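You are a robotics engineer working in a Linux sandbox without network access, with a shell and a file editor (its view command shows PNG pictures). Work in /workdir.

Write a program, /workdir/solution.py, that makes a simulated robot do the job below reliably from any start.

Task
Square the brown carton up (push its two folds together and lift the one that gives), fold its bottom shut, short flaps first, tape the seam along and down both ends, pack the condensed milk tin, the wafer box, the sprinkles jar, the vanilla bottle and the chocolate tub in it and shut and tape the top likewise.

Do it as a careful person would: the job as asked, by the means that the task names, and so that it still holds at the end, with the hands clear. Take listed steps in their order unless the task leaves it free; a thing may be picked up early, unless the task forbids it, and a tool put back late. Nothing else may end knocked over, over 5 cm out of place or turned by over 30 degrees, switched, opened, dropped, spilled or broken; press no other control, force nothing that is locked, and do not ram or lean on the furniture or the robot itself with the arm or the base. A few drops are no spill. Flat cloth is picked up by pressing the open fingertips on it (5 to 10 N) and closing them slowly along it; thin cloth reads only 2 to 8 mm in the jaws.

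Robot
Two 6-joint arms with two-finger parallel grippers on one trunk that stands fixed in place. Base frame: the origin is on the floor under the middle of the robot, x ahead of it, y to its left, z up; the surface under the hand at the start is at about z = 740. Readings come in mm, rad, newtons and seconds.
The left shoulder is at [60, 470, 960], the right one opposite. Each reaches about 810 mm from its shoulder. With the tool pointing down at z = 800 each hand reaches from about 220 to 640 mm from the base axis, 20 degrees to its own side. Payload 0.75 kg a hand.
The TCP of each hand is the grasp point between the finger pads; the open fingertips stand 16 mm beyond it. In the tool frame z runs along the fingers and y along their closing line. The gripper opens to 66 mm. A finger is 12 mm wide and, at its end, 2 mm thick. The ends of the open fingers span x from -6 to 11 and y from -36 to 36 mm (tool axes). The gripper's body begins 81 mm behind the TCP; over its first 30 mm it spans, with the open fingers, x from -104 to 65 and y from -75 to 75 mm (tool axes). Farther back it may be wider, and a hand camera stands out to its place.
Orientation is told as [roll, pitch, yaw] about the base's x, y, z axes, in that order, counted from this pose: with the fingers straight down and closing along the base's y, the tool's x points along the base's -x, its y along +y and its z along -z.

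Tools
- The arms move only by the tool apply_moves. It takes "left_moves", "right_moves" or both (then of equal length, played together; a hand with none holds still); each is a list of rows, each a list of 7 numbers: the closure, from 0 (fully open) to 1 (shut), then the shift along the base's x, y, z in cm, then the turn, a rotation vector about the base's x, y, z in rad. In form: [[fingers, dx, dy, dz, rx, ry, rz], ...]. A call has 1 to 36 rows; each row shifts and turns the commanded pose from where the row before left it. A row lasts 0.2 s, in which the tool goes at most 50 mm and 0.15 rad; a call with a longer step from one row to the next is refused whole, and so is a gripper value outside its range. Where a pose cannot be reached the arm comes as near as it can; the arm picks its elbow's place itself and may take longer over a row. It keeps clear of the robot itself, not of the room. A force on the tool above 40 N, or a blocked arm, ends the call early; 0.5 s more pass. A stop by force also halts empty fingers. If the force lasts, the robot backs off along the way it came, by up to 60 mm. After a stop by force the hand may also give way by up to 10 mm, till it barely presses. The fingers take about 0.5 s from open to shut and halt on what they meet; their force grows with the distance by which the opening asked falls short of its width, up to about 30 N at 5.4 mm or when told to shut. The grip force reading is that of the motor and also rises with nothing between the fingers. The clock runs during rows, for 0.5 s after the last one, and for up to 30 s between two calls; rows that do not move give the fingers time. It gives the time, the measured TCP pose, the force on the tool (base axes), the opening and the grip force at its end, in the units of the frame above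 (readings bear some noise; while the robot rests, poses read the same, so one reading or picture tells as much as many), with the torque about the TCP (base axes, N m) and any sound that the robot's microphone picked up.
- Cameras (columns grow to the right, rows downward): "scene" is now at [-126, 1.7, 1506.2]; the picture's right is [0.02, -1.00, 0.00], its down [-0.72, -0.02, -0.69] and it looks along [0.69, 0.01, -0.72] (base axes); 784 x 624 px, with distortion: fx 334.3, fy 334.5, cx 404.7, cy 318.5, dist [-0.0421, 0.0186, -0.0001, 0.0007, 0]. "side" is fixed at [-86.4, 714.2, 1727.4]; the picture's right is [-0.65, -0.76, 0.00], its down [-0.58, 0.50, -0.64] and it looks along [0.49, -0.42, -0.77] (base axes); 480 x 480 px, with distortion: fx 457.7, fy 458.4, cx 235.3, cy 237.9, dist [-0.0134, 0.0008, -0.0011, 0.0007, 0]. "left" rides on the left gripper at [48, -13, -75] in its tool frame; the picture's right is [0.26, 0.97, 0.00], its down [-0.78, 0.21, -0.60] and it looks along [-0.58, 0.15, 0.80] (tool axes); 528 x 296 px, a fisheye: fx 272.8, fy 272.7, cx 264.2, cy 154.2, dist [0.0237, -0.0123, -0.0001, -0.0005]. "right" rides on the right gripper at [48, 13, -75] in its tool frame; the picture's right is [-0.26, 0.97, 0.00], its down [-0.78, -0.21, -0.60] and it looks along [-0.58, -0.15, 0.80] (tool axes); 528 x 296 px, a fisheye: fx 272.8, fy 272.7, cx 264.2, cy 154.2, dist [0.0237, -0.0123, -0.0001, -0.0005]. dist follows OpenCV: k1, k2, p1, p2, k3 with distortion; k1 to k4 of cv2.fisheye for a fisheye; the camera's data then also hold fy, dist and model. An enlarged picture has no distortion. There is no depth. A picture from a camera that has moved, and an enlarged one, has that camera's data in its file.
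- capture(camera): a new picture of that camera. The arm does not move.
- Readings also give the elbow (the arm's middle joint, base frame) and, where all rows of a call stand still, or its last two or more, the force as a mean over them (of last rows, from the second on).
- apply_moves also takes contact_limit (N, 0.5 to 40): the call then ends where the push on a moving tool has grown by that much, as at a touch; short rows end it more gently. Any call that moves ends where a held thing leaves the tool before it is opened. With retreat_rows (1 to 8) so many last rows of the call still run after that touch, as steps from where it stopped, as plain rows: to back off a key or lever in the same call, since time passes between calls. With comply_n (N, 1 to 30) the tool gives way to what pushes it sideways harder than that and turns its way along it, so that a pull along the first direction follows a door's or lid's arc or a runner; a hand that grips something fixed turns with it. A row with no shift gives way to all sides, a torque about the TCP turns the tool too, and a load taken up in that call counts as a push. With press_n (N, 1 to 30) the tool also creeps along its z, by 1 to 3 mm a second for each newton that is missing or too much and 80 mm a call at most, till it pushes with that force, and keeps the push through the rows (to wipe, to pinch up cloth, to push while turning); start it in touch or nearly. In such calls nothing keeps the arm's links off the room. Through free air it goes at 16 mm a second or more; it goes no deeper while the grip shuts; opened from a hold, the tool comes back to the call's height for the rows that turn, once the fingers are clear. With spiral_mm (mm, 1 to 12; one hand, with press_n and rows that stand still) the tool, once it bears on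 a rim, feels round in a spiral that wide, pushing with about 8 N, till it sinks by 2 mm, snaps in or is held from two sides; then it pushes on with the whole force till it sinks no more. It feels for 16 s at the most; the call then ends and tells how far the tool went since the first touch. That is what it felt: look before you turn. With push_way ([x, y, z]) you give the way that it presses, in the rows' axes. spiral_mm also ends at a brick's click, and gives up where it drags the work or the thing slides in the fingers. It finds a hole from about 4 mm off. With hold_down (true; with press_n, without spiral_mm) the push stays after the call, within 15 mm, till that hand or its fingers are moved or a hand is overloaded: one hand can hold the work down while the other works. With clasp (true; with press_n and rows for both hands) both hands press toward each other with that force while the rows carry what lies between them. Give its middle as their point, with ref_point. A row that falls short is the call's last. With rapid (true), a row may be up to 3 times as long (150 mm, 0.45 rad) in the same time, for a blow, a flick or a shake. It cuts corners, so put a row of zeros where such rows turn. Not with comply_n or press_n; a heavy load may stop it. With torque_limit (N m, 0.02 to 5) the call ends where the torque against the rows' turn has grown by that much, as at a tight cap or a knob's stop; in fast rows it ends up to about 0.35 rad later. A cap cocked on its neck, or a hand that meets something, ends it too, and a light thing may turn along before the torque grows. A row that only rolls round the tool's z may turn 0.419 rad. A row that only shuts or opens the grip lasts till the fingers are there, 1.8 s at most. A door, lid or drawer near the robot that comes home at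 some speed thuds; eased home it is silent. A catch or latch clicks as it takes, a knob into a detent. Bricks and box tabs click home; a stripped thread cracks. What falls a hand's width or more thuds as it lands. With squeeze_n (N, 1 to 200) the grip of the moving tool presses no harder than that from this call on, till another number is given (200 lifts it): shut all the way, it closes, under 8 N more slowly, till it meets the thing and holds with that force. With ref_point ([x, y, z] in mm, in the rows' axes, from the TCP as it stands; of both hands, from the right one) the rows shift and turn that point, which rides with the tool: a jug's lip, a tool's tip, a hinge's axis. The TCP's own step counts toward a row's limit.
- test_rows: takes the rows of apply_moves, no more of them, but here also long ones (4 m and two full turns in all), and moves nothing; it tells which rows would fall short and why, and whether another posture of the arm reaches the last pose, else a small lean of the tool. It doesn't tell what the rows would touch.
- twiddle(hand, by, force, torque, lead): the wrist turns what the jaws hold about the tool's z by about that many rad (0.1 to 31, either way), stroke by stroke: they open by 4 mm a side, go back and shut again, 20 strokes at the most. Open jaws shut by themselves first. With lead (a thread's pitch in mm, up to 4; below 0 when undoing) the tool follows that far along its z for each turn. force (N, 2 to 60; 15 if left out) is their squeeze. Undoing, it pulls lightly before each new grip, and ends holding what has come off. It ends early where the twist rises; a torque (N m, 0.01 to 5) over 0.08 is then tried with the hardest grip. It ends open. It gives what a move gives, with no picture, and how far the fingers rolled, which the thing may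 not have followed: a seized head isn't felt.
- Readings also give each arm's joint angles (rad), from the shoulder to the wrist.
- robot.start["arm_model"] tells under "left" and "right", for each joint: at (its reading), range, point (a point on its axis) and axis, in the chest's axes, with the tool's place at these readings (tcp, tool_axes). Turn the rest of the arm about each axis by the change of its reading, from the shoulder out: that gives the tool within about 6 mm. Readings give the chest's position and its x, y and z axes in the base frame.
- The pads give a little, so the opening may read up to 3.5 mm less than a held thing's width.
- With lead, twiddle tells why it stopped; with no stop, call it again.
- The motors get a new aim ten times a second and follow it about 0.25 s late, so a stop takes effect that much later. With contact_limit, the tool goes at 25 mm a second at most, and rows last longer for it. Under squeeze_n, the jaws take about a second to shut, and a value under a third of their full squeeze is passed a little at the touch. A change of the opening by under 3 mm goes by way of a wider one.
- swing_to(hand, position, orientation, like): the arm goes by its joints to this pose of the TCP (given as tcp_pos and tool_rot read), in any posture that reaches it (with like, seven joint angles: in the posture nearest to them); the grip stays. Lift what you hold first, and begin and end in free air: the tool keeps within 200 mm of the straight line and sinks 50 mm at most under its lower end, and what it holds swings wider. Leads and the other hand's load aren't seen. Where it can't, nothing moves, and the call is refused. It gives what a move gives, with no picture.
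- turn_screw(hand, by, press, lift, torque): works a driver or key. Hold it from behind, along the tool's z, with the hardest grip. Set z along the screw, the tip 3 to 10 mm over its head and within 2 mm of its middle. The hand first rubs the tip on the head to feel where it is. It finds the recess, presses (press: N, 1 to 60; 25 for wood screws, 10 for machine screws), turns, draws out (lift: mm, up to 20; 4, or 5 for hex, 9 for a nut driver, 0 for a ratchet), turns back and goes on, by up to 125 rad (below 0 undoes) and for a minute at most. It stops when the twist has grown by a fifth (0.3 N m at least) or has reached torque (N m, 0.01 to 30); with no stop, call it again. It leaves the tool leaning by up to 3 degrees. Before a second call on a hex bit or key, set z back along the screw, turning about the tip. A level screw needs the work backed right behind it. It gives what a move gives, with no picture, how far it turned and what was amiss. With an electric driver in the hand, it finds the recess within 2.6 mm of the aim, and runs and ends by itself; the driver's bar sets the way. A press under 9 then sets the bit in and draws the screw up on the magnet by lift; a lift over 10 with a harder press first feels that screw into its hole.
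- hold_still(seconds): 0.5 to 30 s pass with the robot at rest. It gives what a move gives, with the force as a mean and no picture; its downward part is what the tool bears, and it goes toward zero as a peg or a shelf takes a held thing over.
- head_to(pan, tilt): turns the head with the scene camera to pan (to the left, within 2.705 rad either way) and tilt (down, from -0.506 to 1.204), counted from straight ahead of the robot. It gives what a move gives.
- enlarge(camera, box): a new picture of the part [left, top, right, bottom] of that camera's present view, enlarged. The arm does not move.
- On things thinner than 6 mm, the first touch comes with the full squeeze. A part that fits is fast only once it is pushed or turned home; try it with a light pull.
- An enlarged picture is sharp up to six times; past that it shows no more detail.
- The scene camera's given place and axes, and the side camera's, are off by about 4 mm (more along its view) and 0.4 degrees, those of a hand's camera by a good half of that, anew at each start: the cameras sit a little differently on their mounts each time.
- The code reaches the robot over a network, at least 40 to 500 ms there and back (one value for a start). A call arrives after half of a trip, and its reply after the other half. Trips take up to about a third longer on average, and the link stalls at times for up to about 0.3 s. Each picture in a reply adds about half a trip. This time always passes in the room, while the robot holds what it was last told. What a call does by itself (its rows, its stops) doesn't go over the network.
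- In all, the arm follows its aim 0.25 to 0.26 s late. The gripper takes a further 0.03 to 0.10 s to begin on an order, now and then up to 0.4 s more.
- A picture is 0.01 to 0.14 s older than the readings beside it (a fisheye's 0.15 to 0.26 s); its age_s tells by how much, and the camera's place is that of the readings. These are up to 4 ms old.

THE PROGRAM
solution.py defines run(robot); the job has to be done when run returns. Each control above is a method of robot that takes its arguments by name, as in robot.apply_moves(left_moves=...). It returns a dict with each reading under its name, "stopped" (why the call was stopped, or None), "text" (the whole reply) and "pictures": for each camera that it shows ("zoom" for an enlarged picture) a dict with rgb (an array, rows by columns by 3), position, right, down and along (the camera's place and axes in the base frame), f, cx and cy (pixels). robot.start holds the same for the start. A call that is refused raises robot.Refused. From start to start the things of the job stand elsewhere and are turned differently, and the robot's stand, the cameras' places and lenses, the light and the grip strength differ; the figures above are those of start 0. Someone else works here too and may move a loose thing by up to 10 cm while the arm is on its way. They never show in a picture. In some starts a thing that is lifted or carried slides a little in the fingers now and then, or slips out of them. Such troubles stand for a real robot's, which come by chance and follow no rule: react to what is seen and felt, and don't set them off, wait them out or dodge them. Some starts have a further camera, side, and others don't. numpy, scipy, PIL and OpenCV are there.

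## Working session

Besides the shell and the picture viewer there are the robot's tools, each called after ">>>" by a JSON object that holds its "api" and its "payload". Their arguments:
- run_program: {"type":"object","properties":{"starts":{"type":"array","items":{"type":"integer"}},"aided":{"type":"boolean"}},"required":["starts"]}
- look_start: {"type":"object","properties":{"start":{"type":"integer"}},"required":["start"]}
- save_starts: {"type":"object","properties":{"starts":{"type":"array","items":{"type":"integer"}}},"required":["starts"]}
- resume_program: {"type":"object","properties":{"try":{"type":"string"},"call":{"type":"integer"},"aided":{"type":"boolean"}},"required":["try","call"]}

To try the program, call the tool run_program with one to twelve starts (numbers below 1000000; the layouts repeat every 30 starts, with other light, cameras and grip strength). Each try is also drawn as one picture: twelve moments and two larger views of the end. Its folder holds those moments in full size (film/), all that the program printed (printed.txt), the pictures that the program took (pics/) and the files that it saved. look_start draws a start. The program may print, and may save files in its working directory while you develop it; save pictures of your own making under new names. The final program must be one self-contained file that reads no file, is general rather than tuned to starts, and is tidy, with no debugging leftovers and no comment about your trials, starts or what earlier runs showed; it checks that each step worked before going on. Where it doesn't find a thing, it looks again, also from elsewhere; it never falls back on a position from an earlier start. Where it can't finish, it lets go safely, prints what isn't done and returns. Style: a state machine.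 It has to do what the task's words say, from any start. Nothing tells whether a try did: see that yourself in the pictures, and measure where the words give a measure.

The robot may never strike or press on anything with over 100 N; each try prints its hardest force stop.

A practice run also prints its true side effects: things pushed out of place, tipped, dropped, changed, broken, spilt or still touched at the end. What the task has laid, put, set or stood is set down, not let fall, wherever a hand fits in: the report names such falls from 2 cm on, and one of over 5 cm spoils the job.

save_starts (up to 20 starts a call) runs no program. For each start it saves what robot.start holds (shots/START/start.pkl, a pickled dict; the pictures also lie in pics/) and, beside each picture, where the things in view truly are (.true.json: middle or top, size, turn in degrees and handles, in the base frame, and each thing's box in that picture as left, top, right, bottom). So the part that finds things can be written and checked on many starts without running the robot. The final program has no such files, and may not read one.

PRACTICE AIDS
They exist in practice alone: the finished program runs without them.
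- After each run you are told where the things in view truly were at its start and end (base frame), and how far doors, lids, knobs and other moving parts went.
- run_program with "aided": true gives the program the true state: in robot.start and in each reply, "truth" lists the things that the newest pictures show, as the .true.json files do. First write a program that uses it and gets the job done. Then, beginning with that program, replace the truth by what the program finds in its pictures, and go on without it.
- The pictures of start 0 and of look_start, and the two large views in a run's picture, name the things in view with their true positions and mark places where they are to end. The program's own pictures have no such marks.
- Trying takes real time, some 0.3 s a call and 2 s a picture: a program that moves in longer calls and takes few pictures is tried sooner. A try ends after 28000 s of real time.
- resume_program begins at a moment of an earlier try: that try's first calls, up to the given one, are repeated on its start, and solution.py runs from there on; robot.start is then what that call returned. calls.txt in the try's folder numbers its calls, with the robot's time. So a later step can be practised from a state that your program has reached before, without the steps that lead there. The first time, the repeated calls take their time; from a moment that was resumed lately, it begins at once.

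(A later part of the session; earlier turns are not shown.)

```bash
cd /workdir && wc -l src/*.py dev/*.py
```

```text
   140 src/p0.py
   332 src/p1.py
   132 src/p2.py
   147 src/p3.py
   363 src/p3b.py
   163 src/p3z.py
   214 src/p4.py
   622 src/p5.py
     9 dev/L.py
    40 dev/S.py
    36 dev/arm.py
    20 dev/c1.py
    52 dev/c2.py
    16 dev/col.py
   117 dev/dbg.py
    52 dev/dry.py
    50 dev/e1.py
    27 dev/e10.py
    13 dev/e11.py
    30 dev/e12.py
    29 dev/e13.py
    11 dev/e14.py
    16 dev/e15.py
    22 dev/e16.py
    28 dev/e17.py
    21 dev/e18.py
    18 dev/e19.py
    44 dev/e2.py
    19 dev/e20.py
    17 dev/e21.py
    20 dev/e22.py
    32 dev/e23.py
    31 dev/e24.py
    28 dev/e3.py
    17 dev/e4.py
    19 dev/e5.py
    11 dev/e6.py
    13 dev/e7.py
    28 dev/e8.py
    14 dev/e9.py
     7 dev/ed.py
    18 dev/f1.py
    30 dev/f2.py
    20 dev/f3.py
    17 dev/f4.py
     5 dev/f5.py
    17 dev/f6.py
    34 dev/fm.py
    43 dev/g1.py
    13 dev/g2.py
    71 dev/kin.py
    13 dev/lib.py
    15 dev/lk.py
    20 dev/m.py
    10 dev/mont.py
   254 dev/mot.py
    20 dev/plot.py
    22 dev/rect.py
    85 dev/reg.py
    10 dev/steps.py
    15 dev/t1.py
    14 dev/t2.py
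     5 dev/t3.py
    16 dev/teyes.py
    17 dev/top.py
     6 dev/tr.py
    15 dev/v1.py
     3 dev/v1b.py
    10 dev/v2.py
    24 dev/v3.py
    16 dev/v4.py
    14 dev/v5.py
    15 dev/v6.py
     9 dev/v7.py
    26 dev/v8.py
   130 dev/wrap.py
    18 dev/x1.py
  4090 total
```

```bash
cd /workdir && cat src/p0.py src/p1.py src/p2.py
```

```text
"""Set up a flat carton, tape its bottom, pack five goods in it and tape its top.

Lengths are in mm and forces in N. Angles are in degrees, except those of the joints, which are in rad.
"""
import contextlib
import copy
import itertools
from collections import namedtuple

import cv2
import numpy as np
from scipy import ndimage
from scipy.optimize import least_squares
from scipy.sparse.csgraph import dijkstra
from scipy.spatial.transform import Rotation

X, Y, Z = np.eye(3)
LEVEL = np.array([1.0, 1.0, 0.0])
TABLE = 740.0
SIDES = ('left', 'right')
OTHER = {'left': 'right', 'right': 'left'}
TOOL_DOWN = np.diag([-1.0, 1.0, -1.0])


class Trouble(Exception):
    """A step cannot be done as planned."""


# ---------------------------------------------------------------- geometry

def norm(v):
    return np.linalg.norm(v, axis=-1)


def unit(v):
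    v = np.asarray(v, float)
    return v / norm(v)[..., None]


def turn(axis, angle):
    """The rotation about an axis by an angle, or one for each of many angles."""
    x, y, z = unit(axis)
    K = np.array([[0, -z, y], [z, 0, -x], [-y, x, 0]])
    angle = np.radians(angle)[..., None, None]
    return np.eye(3) + np.sin(angle) * K + (1 - np.cos(angle)) * (K @ K)


def heading(angle):
    return turn(Z, angle) @ X


def bearing(v):
    return np.degrees(np.arctan2(v[1], v[0]))


def wrap(angle, period=360):
    return (angle + period / 2) % period - period / 2


def cos(angle):
    return np.cos(np.radians(angle))


def sin(angle):
    return np.sin(np.radians(angle))


def rotvec(R):
    return Rotation.from_matrix(R).as_rotvec()


def rotation(vector):
    return cv2.Rodrigues(np.asarray(vector, float))[0]


def lean(way, angle):
    """The direction that points down, leaning by an angle along a level way."""
    return unit(way * LEVEL) * sin(angle) - Z * cos(angle)


def tool_axes(z, x):
    z = unit(z)
    x = unit(x - z * (x @ z))
    return np.column_stack([x, np.cross(z, x), z])


def leaning(way, angle, roll=0):
    """Tool axes with the fingers leaning along a way; without roll the hand's camera trails."""
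    return tool_axes(lean(way, angle), lean(way, angle - 90)) @ turn(Z, roll)


def blend(a, b, t):
    return a[0] + (b[0] - a[0]) * t, rotation(rotvec(b[1] @ a[1].T) * t) @ a[1]


def count(a, b, shift, angle):
    """Into how many steps the way from pose a to pose b must be cut."""
    return int(max(norm(b[0] - a[0]) / shift, np.degrees(norm(rotvec(b[1] @ a[1].T))) / angle)) + 1


class Solid:
    """A box, rounded about its third axis by a radius."""

    def __init__(self, centre, half, axes=None, radius=0.0):
        self.centre, self.half = np.array(centre, float), np.array(half, float)
        self.axes, self.radius = np.eye(3) if axes is None else axes, radius

    def distance(self, P):
        d = np.abs((P - self.centre) @ self.axes) - self.half
        x, y, z = d[..., 0], d[..., 1], d[..., 2]
        flat = np.hypot(np.maximum(x, 0), np.maximum(y, 0)) + np.minimum(np.maximum(x, y), 0) - self.radius
        return np.hypot(np.maximum(flat, 0), np.maximum(z, 0)) + np.minimum(np.maximum(flat, z), 0)

    def hides(self, eye, P):
        half = self.half + 0.9 * self.radius * LEVEL - 0.3
        start, rays = (eye - self.centre) @ self.axes, (P - eye) @ self.axes + 1e-9
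        one, two = (-half - start) / rays, (half - start) / rays
        enter, leave = np.minimum(one, two).max(-1), np.maximum(one, two).min(-1)
        return (enter < np.minimum(leave, 1)) & (leave > 0)


class Balls:
    """A body made of balls."""

    def __init__(self, centres, radii):
        self.centres, self.radii = centres, radii

    def distance(self, P):
        square = (P * P).sum(-1)[..., None] - 2 * P @ self.centres.T + (self.centres ** 2).sum(-1)
        return (np.sqrt(np.maximum(square, 0)) - self.radii).min(-1)

    def hides(self, eye, P):
        rays, lengths, hidden = unit(P - eye), norm(P - eye), np.zeros(P.shape[:-1], bool)
        for offset, radius in zip(self.centres - eye, self.radii):
            along = rays @ offset
            hidden |= (along > np.sqrt(max(offset @ offset - (radius + 2) ** 2, 0))) & (along < lengths)
        return hidden

    def clearance(self, solids):
        return np.min([(solid.distance(self.centres) - self.radii).min(-1) for solid in solids], axis=0)


# ---------------------------------------------------------------- the arms

SHOULDER = {'left': np.array([60.0, 470.0, 960.0]), 'right': np.array([60.0, -470.0, 960.0])}
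MIRROR = {'left': np.array([-1, 1, 1, -1, 1, -1.0]), 'right': np.ones(6)}
UPPER, FORE, HAND, CRANK = np.hypot(300, 60), 300.0, 200.0, np.arctan2(60, 300)
LOW = np.array([-3.054, -1.815, CRANK + 0.1, -3.054, -1.832, -3.054])
HIGH = np.array([3.054, 1.221, 3.106, 3.054, 2.199, 3.054])

# How each shoulder sits on the trunk, as a shift and a tilt: as the robot takes it, and as the calibration finds it.
NOMINAL = np.zeros(3), np.eye(3)
SEAT = dict.fromkeys(SIDES, NOMINAL)

# How far each joint trails its command: by give (rad per N m) and by friction (rad, and rad per N m).
GIVE = np.array([0.0, 3.0, 1.7, 10.0, 6.0, 14.0]) * 1e-3
DRAG = np.array([3.0, 7.5, 7.0, 4.0, 5.0, 4.5]) * 1e-3
DRAG_BY_LOAD = np.array([0.0, 1.75, 0.7, 0.0, 0.0, 0.0]) * 1e-3

# The hand as balls (x, y, z, radius) in tool axes; a finger's y counts from its pad.
TIP, TIP_EDGE = np.array([4.0, 0.0, 16.0]), np.array([0.0, 0.0, 16.0])
PALM = np.array([[x, y, -88, 21] for x in (-16, 15) for y in (-58, -29, 0, 29, 58)]
                + [[-90, 0, -116, 30], [-52, 0, -112, 20], [0, 0, -135, 38], [0, 0, -190, 35]], float)
FINGER = np.array([[-11, 15, -48, 14], [16, 15, -48, 14], [-5, 10, -24, 9], [13, 10, -24, 9],
                   [0, 5, -6, 6], [10, 5, -6, 6], [2, 2, 8, 4], [8, 2, 8, 4], [5, 1, 14, 2]], float)
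LENS = {'left': np.array([55.0, -14, -84, 14]), 'right': np.array([55.0, 14, -84, 14])}
TRUNK = [Solid([-115, 0, 640], [300, 700, 200])] + [Solid(SHOULDER[s] - 40 * Z, [0, 0, 90], radius=85) for s in SIDES]


def forward(side, q, seat=None):
    """The tool's position and axes, the wrist and the elbow, for one posture or many."""
    q = np.moveaxis(np.degrees(q) * MIRROR[side], -1, 0)
    shift, tilt = seat or SEAT[side]
    R = tilt @ turn(Z, q[0]) @ turn(Y, q[1])
    elbow = SHOULDER[side] + shift + R @ [60, 0, 300]
    R = R @ turn(Y, q[2])
    wrist = elbow + FORE * R[..., 2]
    R = R @ turn(Z, q[3]) @ turn(Y, q[4]) @ turn(Z, q[5])
    return wrist + HAND * R[..., 2], R, wrist, elbow


def margin(q):
    return np.minimum(q - LOW, HIGH - q).min(-1)


def postures(side, p, R):
    """The elbow-up joint angles that put the tool in a pose."""
    shift, seat = SEAT[side]
    w, R = (p - HAND * R[:, 2] - SHOULDER[side] - shift) @ seat, seat.T @ R
    if norm(w) > UPPER + FORE - 1:
        return []
    bend = np.arccos((w @ w - UPPER ** 2 - FORE ** 2) / (2 * UPPER * FORE))
    tilt = np.arctan2(np.hypot(w[0], w[1]), w[2]) - np.arctan2(FORE * np.sin(bend), UPPER + FORE * np.cos(bend))
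    arm = [np.arctan2(w[1], w[0]), tilt - CRANK, bend + CRANK]
    M = (turn(Z, bearing(w)) @ turn(Y, np.degrees(tilt + bend))).T @ R
    found = [np.array(arm + [np.arctan2(s * M[1, 2], s * M[0, 2]), s * np.arccos(np.clip(M[2, 2], -1, 1)),
                             np.arctan2(s * M[2, 1], -s * M[2, 0])]) * MIRROR[side] for s in (1, -1)]
    return [q for q in found if margin(q) > 0]


def posture(side, p, R, near):
    return min(postures(side, p, R), key=lambda q: np.abs(q - near).sum(), default=None)


def torques(side, q, loads=()):
    """Joint torques (N m) from the arm's weight and from loads (point in tool axes, force)."""
    m = MIRROR[side]
    p, R, wrist, elbow = forward(side, q)
    shoulder, pitch, fore = SHOULDER[side], turn(Z, np.degrees(q[0] * m[0])) @ Y, unit(wrist - elbow)
    axes = np.array([Z, pitch, pitch, fore, turn(fore, np.degrees(q[3] * m[3])) @ pitch, R[:, 2]]) * m[:, None]
    points = np.array([shoulder, shoulder, elbow, wrist, wrist, wrist])
    forces = [(wrist + R @ [-10, 0, 90], -8.8 * Z, 6), ((wrist + elbow) / 2, -8.8 * Z, 3), (0.3 * shoulder + 0.7 * elbow, -7.8 * Z, 2)]
    tau = np.zeros(6)
    for point, force, n in forces + [(p + R @ point, force, 6) for point, force in loads]:
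        tau[:n] += (np.cross(point - points[:n], force) * axes[:n]).sum(1) / 1000
    return tau


def hand_balls(side, opening):
    fingers = FINGER + [0, opening / 2, 0, 0]
    return np.vstack([PALM, LENS[side], fingers, fingers * [1, -1, 1, 1]])


def body(side, q, opening=66.0, held=()):
    """The hand, what it holds and the forearm as balls, for one posture or many."""
    p, R, wrist, elbow = forward(side, q)
    local = np.vstack([hand_balls(side, opening), *held])
    hand = p[..., None, :] + local[:, :3] @ np.swapaxes(R, -1, -2)
    fore = wrist[..., None, :] + np.linspace(0.15, 1, 7)[:, None] * (elbow - wrist)[..., None, :]
    return Balls(np.concatenate([hand, fore], -2), np.r_[local[:, 3], [35] * 7])


def trace(side, poses, q):
    """The postures along a stroke that begins in posture q; None if the arm cannot follow it."""
    path = [q]
    for a, b in zip(poses, poses[1:]):
        n = count(a, b, 40, 14)
        for k in range(1, n + 1):
            q = posture(side, *blend(a, b, k / n), path[-1])
            if q is None or np.abs(q - path[-1]).max() > 1.0:
                return None
            path.append(q)


def ease(side, poses, solids=(), opening=66.0, held=()):
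    """The room in mm (a radian of joint travel counts as 100) that the best postures leave along a stroke, and those postures."""
    best = -np.inf, None
    for q in postures(side, *poses[0][:2]):
        path = trace(side, poses, q)
        if path is not None:
            room = min(100 * margin(path).min(), 100 * (np.abs(path[:, 4]).min() - 0.12),
                       body(side, path, opening, held).clearance(TRUNK + list(solids)).min())
            if room > best[0]:
                best = room, path
            if room > 10:
                break
    return best


def easiest(side, strokes):
    """The first of some strokes that leaves an arm room enough, or else the one that leaves the most."""
    return max(strokes, key=lambda stroke: min(ease(side, stroke)[0], 10))


def glide(a, b, n):
    """n postures from a to b. The forearm and the hand roll only while the wrist is bent."""
    path = np.linspace(a, b, n)
    pace = np.clip((np.abs(path[1:, 4] + path[:-1, 4]) / 2 - 0.15) / 0.35, 0.01, 1)
    path[1:, 3::2] = a[3::2] + np.outer(np.cumsum(pace) / pace.sum(), (b - a)[3::2])
    return path


def placed(point, R, spot=TIP):
    """The tool pose that brings a spot of the hand to a point."""
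    return point - R @ spot, R


class Arm:
    """One arm: its calibration, what it bears, its goal and the command that leads there."""

    def __init__(self, side):
        self.side, SEAT[side] = side, NOMINAL
        self.offset = np.zeros(6)
        self.way = np.zeros(6)
        self.loads, self.held = [], []
        self.grip = 0.0
        self.q = self.command = None

    def calibrate(self, offset, seat):
        self.q, self.offset, SEAT[self.side] = self.q + offset - self.offset, offset, seat

    def steer(self, q):
        """The pose to command so that the soft joints come to stand at the true angles q."""
        self.way = np.clip(self.way + (q - self.q) / 0.004, -1, 1)
        tau = torques(self.side, q, self.loads)
        lag = GIVE * tau - self.way * (DRAG + DRAG_BY_LOAD * np.abs(tau))
        self.q = q
        return forward(self.side, q - self.offset - lag, NOMINAL)[:2]

    def row(self, p, R, grip):
        """The row that takes the command to this pose."""
        shift, spin = np.round((p - self.command[0]) / 10, 2), np.round(rotvec(R @ self.command[1].T), 3)
        self.command, self.grip = (self.command[0] + 10 * shift, rotation(spin) @ self.command[1]), grip
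        return [float(grip), *shift.tolist(), *spin.tolist()]

    def press(self, force):
        """From the next move on, bear down with the fingertips."""
        self.loads = [(TIP, force * Z)] if force else []


class Arms:
    """Both arms, moved through true tool poses."""

    def __init__(self, robot):
        self.robot = robot
        self.last = robot.start
        self.heard = ''
        self.arm = {side: Arm(side) for side in SIDES}
        for side in SIDES:
            self.adopt(side)

    def __getitem__(self, side):
        return self.arm[side]

    def joints(self, side):
        return np.delete(self.last[side + '_joint angles'], 2) + self[side].offset

    def pose(self, side):
        return forward(side, self.joints(side))[:2]

    def goal(self, side):
        return forward(side, self[side].q)[:2]

    def opening(self, side):
        return self.last[side + '_opening']

    def body(self, side):
        return body(side, self.joints(side), self.opening(side), self[side].held)

    def adopt(self, side):
        """Take the measured pose for the commanded one."""
        R = Rotation.from_euler('xyz', self.last[side + '_tool_rot']).as_matrix() @ TOOL_DOWN
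        self[side].command, self[side].q = (np.array(self.last[side + '_tcp_pos'], float), R), self.joints(side)

    def swing(self, side, q):
        """Go to a posture by an absolute command, which the relative rows then count from."""
        arm = self[side]
        p, R = arm.steer(q)
        rpy = Rotation.from_matrix(R @ TOOL_DOWN).as_euler('xyz')
        try:
            self.last = self.robot.swing_to(hand=side, position=p.tolist(), orientation=rpy.tolist(),
                                            like=np.insert(q - arm.offset, 2, 0).tolist())
        except self.robot.Refused as refusal:
            self.adopt(side)
            print('   refused', refusal)  #D
            raise Trouble(f'the {side} arm cannot take up its posture') from refusal
        arm.command = p, R
        if self.last['stopped']:
            raise Trouble(self.last['stopped'])

    def settle(self):
        """Give both arms a known command that keeps them where they are."""
        for side in SIDES:
            self.adopt(side)
            with contextlib.suppress(Trouble):
                self.swing(side, np.clip(self[side].q, LOW + 0.05, HIGH - 0.05))

    def play(self, frames, rest=0, **options):
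        """Run through frames, each a dict of (posture, closure) by side."""
        sides = list(frames[0])
        steps = [{s: (*self[s].command, self[s].grip) for s in sides}]
        for frame in frames:
            old, new = steps[-1], {s: (*self[s].steer(q), grip) for s, (q, grip) in frame.items()}
            n = max(count(old[s], new[s], 49, 8.4) for s in sides)
            steps += [{s: (*blend(old[s], new[s], (k + 1) / n), new[s][2]) for s in sides} for k in range(n)]
        steps += [steps[-1]] * rest
        for first in range(1, len(steps), 36):
            rows = {s + '_moves': [self[s].row(*step[s]) for step in steps[first:first + 36]] for s in sides}
            self.last = self.robot.apply_moves(**rows, **options)
            lines = self.last['text'].split('\n')
            self.heard += ' '.join(line for line in lines if 'heard' in line)
            why = self.last['stopped'] or next((line for line in lines if 'out of reach' in line), None)
            if why:
                raise Trouble(why)

    def move(self, left=None, right=None, speed=150.0, spin=35.0, rest=0, **options):
        """Go straight through way points (position, axes[, closure]) of one hand or, in step, of both. None keeps a part as it is."""
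        paths = {s: w if isinstance(w, list) else [w] for s, w in zip(SIDES, (left, right)) if w is not None}
        frames = [{s: (self[s].q, self[s].grip) for s in paths}]
        for i in range(max(map(len, paths.values()))):
            legs = {}
            for s, path in paths.items():
                a, w = forward(s, frames[-1][s][0]), path[min(i, len(path) - 1)]
                b = a[0] if w[0] is None else np.asarray(w[0], float), a[1] if w[1] is None else w[1]
                legs[s] = a, b, w[2] if len(w) > 2 else frames[-1][s][1]
            n = max(count(a, b, 0.2 * speed, 0.2 * spin) for a, b, _ in legs.values())
            for k in range(1, n + 1):
                frames.append({s: (posture(s, *blend(a, b, k / n), frames[-1][s][0]), grip) for s, (a, b, grip) in legs.items()})
                for s in paths:
                    if frames[-1][s][0] is None or np.abs(frames[-1][s][0] - frames[-2][s][0]).max() > 2:
                        raise Trouble(f'the {s} hand cannot reach {np.round(legs[s][1][0])}')
        self.play(frames[1:], rest, **options)

    def shift(self, left=None, right=None, **options):
        self.move(**{s: (self.goal(s)[0] + by, None) for s, by in zip(SIDES, (left, right)) if by is not None}, **options)

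    def route(self, side, start, goal, solids, safe=22.0):
        """Postures between which the arm can go straight in joint space without touching anything."""
        held = self[side].held
        nodes = [start, goal]
        for q in (start, goal):
            p, R = forward(side, q)[:2]
            inward = unit((SHOULDER[side] - p) * LEVEL)
            for step in (50 * Z, 130 * Z + 30 * inward, -60 * R[:, 2], 100 * Z - 100 * R[:, 2], 150 * Z + 150 * inward):
                nodes.append(posture(side, p + step, R, q))
        spread = np.random.default_rng(0).uniform(-1, 1, (80, 6)) * [0.6, 0.5, 0.5, 0.4, 0.5, 0.5] - [0, 0.4, 0, 0, 0, 0]
        nodes += [q for q in np.linspace(start, goal, 80) + spread if margin(q) > 0.06 and abs(q[4]) > 0.4]
        nodes = np.array([q for q in nodes if q is not None])
        centres = body(side, nodes, 66, held).centres[:, ::4]
        length = norm(centres[:, None] - centres).max(-1) + 40 * norm(nodes[:, None] - nodes) + 30
        opening = max(self.opening(side), 66 * (1 - self[side].grip))

        def room(path):
            balls = body(side, path, opening, held)
            return np.array([balls.clearance([solid]) for solid in solids]), balls.centres[:, ::4]

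        def clear(path):
            have, where = room(path)
            allowed = [at_ends[:, k, None] - 2 + 0.1 * np.maximum(norm(where - centres[k]).max(-1) - 30, 0) for k in (0, 1)]
            return (have >= np.minimum(np.minimum(*allowed), safe)).all(0)

        at_ends = room(nodes[:2])[0]
        length[:, ~clear(nodes)] = np.inf
        checked = set()
        for _ in range(400):
            before = dijkstra(length, indices=0, return_predecessors=True)[1]
            if before[1] < 0:
                break
            way = [1]
            while way[0]:
                way.insert(0, before[way[0]])
            for i, j in zip(way, way[1:]):
                if (i, j) not in checked and not clear(glide(nodes[i], nodes[j], int(length[i, j] / 15))).all():
                    length[i, j] = length[j, i] = np.inf
                    break
                checked.add((i, j))
            else:
                return nodes[way]
        raise Trouble(f'the {side} arm finds no free way')

    def travel(self, side, goal, solids, grip=None, speed=260.0):
        """Take one arm to a posture through free air; where the wrist passes through straight, it swings by its joints."""
        arm = self[side]
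        way = self.route(side, arm.q, goal, TRUNK + list(solids) + [self.body(OTHER[side])])
        track = []
        for a, b in zip(way, way[1:]):
            n = max(count(forward(side, a), forward(side, b), 0.17 * speed, 7.4), int(np.abs(b - a).max() / 0.2) + 1)
            track += list(glide(a, b, n + 1)[1:])
        grip = arm.grip if grip is None else grip
        frames = [{side: (q, max(grip, arm.grip))} for q in track[:-1]] + [{side: (goal, grip)}]
        while frames:
            bends = np.array([frame[side][0][4] for frame in frames]) * np.sign(arm.q[4])
            if bends.min() >= 0:
                return self.play(frames)
            across = np.argmax(bends < 0)
            before = max(np.flatnonzero(bends[:across] > 0.2) + 1, default=0)
            after = across + min(np.flatnonzero(np.abs(bends[across:]) > 0.2), default=len(frames) - 1 - across)
            if before:
                self.play(frames[:before])
            self.swing(side, frames[after][side][0])
            frames = frames[after:]


# ---------------------------------------------------------------- the things

LONG, SHORT, WALL, FLAP, BOARD = 200.0, 150.0, 111.0, 75.0, 3.5
FLOOR = TABLE + 2 * BOARD
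NEAR, FAR, BACK, FRONT = range(4)


class Carton:
    """The carton. Its axes are a along the long walls, b across them and c toward the end that is being shut.

    The corner is the angle between its walls. A flap's angle counts inward from the plane of its wall."""

    def __init__(self, centre, axes, corner=90.0, flaps=(0, 0, 0, 0), far_flaps=0.0):
        self.centre, self.axes, self.corner = np.array(centre, float), axes, corner
        self.flaps, self.far_flaps = np.array(flaps, float), far_flaps
        self.a, self.b, self.c = axes.T
        self.yaw = bearing(self.a)
        self.pose = np.r_[self.centre[:2], self.yaw]

    @classmethod
    def lying(cls, x, y, yaw, corner=2.0):
        a = heading(yaw)
        return cls([x, y, TABLE + BOARD + SHORT / 2 * sin(corner)], np.column_stack([a, Z, np.cross(a, Z)]), corner)

    @classmethod
    def standing(cls, x, y, yaw, upright, corner=90.0, flaps=(0, 0, 0, 0)):
        """Upright on its shut bottom, or bottom up on its open top flaps."""
        foot = BOARD / 2 if upright else FLAP + 1
        return cls([x, y, TABLE + foot + WALL / 2], turn(Z, yaw), corner, flaps, 90.0 * upright)

    def moved(self, pose):
        return Carton([*pose[:2], self.centre[2]], turn(Z, pose[2] - self.yaw) @ self.axes, self.corner, self.flaps, self.far_flaps)

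    def folded(self, angles):
        return Carton(self.centre, self.axes, self.corner, [angles.get(k, self.flaps[k]) for k in range(4)], self.far_flaps)

    def sheared(self, corner):
        """The carton with another angle between its walls, its back wall staying in place, or the wall that it lies on."""
        shift = SHORT / 2 * (self.a * (cos(self.corner) - cos(corner)) + self.b * (sin(self.corner) - sin(corner)))
        return Carton(self.centre + shift * (-1 if self.b[2] > 0.5 else 1), self.axes, corner, self.flaps, self.far_flaps)

    def at(self, a, b, c):
        """A point, counted from the middle of the rim."""
        return self.centre + self.axes @ [a, b, c + WALL / 2]

    def wall(self, k):
        """The middle of a wall's board, its outward normal, its direction and its half length."""
        across = self.a * cos(self.corner) + self.b * sin(self.corner)
        sign = 1 if k in (FAR, BACK) else -1
        if k in (NEAR, FAR):
            out = sign * np.cross(across, self.c)
            return self.centre + sign * LONG / 2 * self.a + BOARD / 2 * out, out, across, SHORT / 2
        return self.centre + sign * (SHORT / 2 * across + BOARD / 2 * self.b), sign * self.b, self.a, LONG / 2

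    def flap(self, k, angle, radius, off=0.0, along=0.0, end=1):
        """The point of a flap at a radius from its crease, so far outside the middle of its board."""
        middle, out, way, _ = self.wall(k)
        up = end * self.c
        crease = middle + (WALL / 2 - BOARD * (k in (NEAR, FAR))) * up + along * way
        return crease + radius * (cos(angle) * up - sin(angle) * out) + off * (cos(angle) * out + sin(angle) * up)

    def solids(self):
        """The four walls, the four flaps at the end in hand and the four at the other end; the third axis of each is its normal."""
        walls, flaps = [], {1: [], -1: []}
        for k in range(4):
            middle, out, way, half = self.wall(k)
            height = WALL / 2 - BOARD * (k in (NEAR, FAR))
            walls.append(Solid(middle, [half + 1.5, height, BOARD / 2], np.column_stack([way, self.c, out])))
            for end, angle in ((1, self.flaps[k]), (-1, self.far_flaps)):
                centre = self.flap(k, angle, FLAP / 2, end=end)
                axes = [way] + [self.flap(k, angle, FLAP / 2 + r, 1 - r, end=end) - centre for r in (1, 0)]
                flaps[end].append(Solid(centre, [half - 3, FLAP / 2, BOARD / 2], np.column_stack(axes)))
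        return walls + flaps[1] + flaps[-1]


class Gun:
    """The tape gun, told by its roller and its axes: x from the handle to the roller, y toward the roll, z along the roller."""

    ROLL, ROLL_RADIUS, HALF_WIDTH = np.array([-104.5, 60.0, 0.0]), 53.0, 29.0
    HANDLE = np.array([-190.0, 34.0, 0.0])
    WEIGHT_AT = np.array([-125.0, 45.0, 0.0])
    BALLS = np.array([[0, 5, 0, 32], [-50, 20, 0, 36], [-104.5, 60, 0, 58], [-235, 34, 0, 20], [-280, 34, 0, 20]], float)

    def __init__(self, x, y, yaw):
        self.roller, self.yaw, self.axes = np.array([x, y, TABLE + self.HALF_WIDTH]), yaw, turn(Z, yaw)

    @classmethod
    def by_roll(cls, pose):
        return cls(*(pose - turn(Z, pose[2]) @ cls.ROLL)[:2], pose[2])

    def at(self, point):
        return self.roller + np.asarray(point) @ self.axes.T

    def solids(self):
        return [Solid(self.at(self.ROLL), [0, 0, self.HALF_WIDTH], radius=self.ROLL_RADIUS),
                Solid(self.at([-30, 10, 0]), [42, 22, self.HALF_WIDTH], self.axes),
                Solid(self.at([-215, 34, 0]), [80, 11, 17], self.axes)]

    @staticmethod
    def hold(angle):
        """Tool axes on the handle, in the gun's axes, with the hand leaning over the tail."""
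        return turn(Y, -angle) @ TOOL_DOWN @ turn(Z, 180)


# Half sizes of the flat sides, radius, height, width in the jaws, how far below the top it is gripped,
# radius and height of the lid, colour of the top, and the place (a, b, turn) in the carton.
Kind = namedtuple('Kind', 'half radius height width depth lid colour slot')
GOODS = {
    'condensed milk tin': Kind((0, 0), 27.0, 66.0, 54.0, 9.0, (27.0, 3.0), 'silver', (-34, -42, 0)),
    'wafer box': Kind((35, 18), 0.0, 80.0, 36.0, 10.0, (18.0, 0.0), 'blue', (44, -28, 90)),
    'sprinkles jar': Kind((0, 0), 22.0, 75.0, 44.0, 11.0, (21.0, 12.0), 'pink', (38, 41, 0)),
    'vanilla bottle': Kind((0, 0), 17.0, 82.0, 34.0, 23.0, (10.0, 13.0), 'black', (-75, -1, 0)),
    'chocolate tub': Kind((0, 0), 23.0, 54.0, 46.0, 7.0, (23.5, 7.0), 'yellow', (-34, 26, 0)),
}


class Good:
    """One of the things to pack, told by its centre and its axes."""

    def __init__(self, name, centre, axes):
        self.name, self.kind, self.centre, self.axes = name, GOODS[name], np.array(centre, float), axes
        self.stands = axes[2, 2] > 0.5
        self.yaw = bearing(axes[:, 0] if self.stands else axes[:, 2])

    @classmethod
    def standing(cls, name, x, y, yaw=0.0, floor=TABLE):
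        return cls(name, [x, y, floor + GOODS[name].height / 2], turn(Z, yaw))

    def solid(self):
        return Solid(self.centre, [*self.kind.half, self.kind.height / 2], self.axes, self.kind.radius)
```

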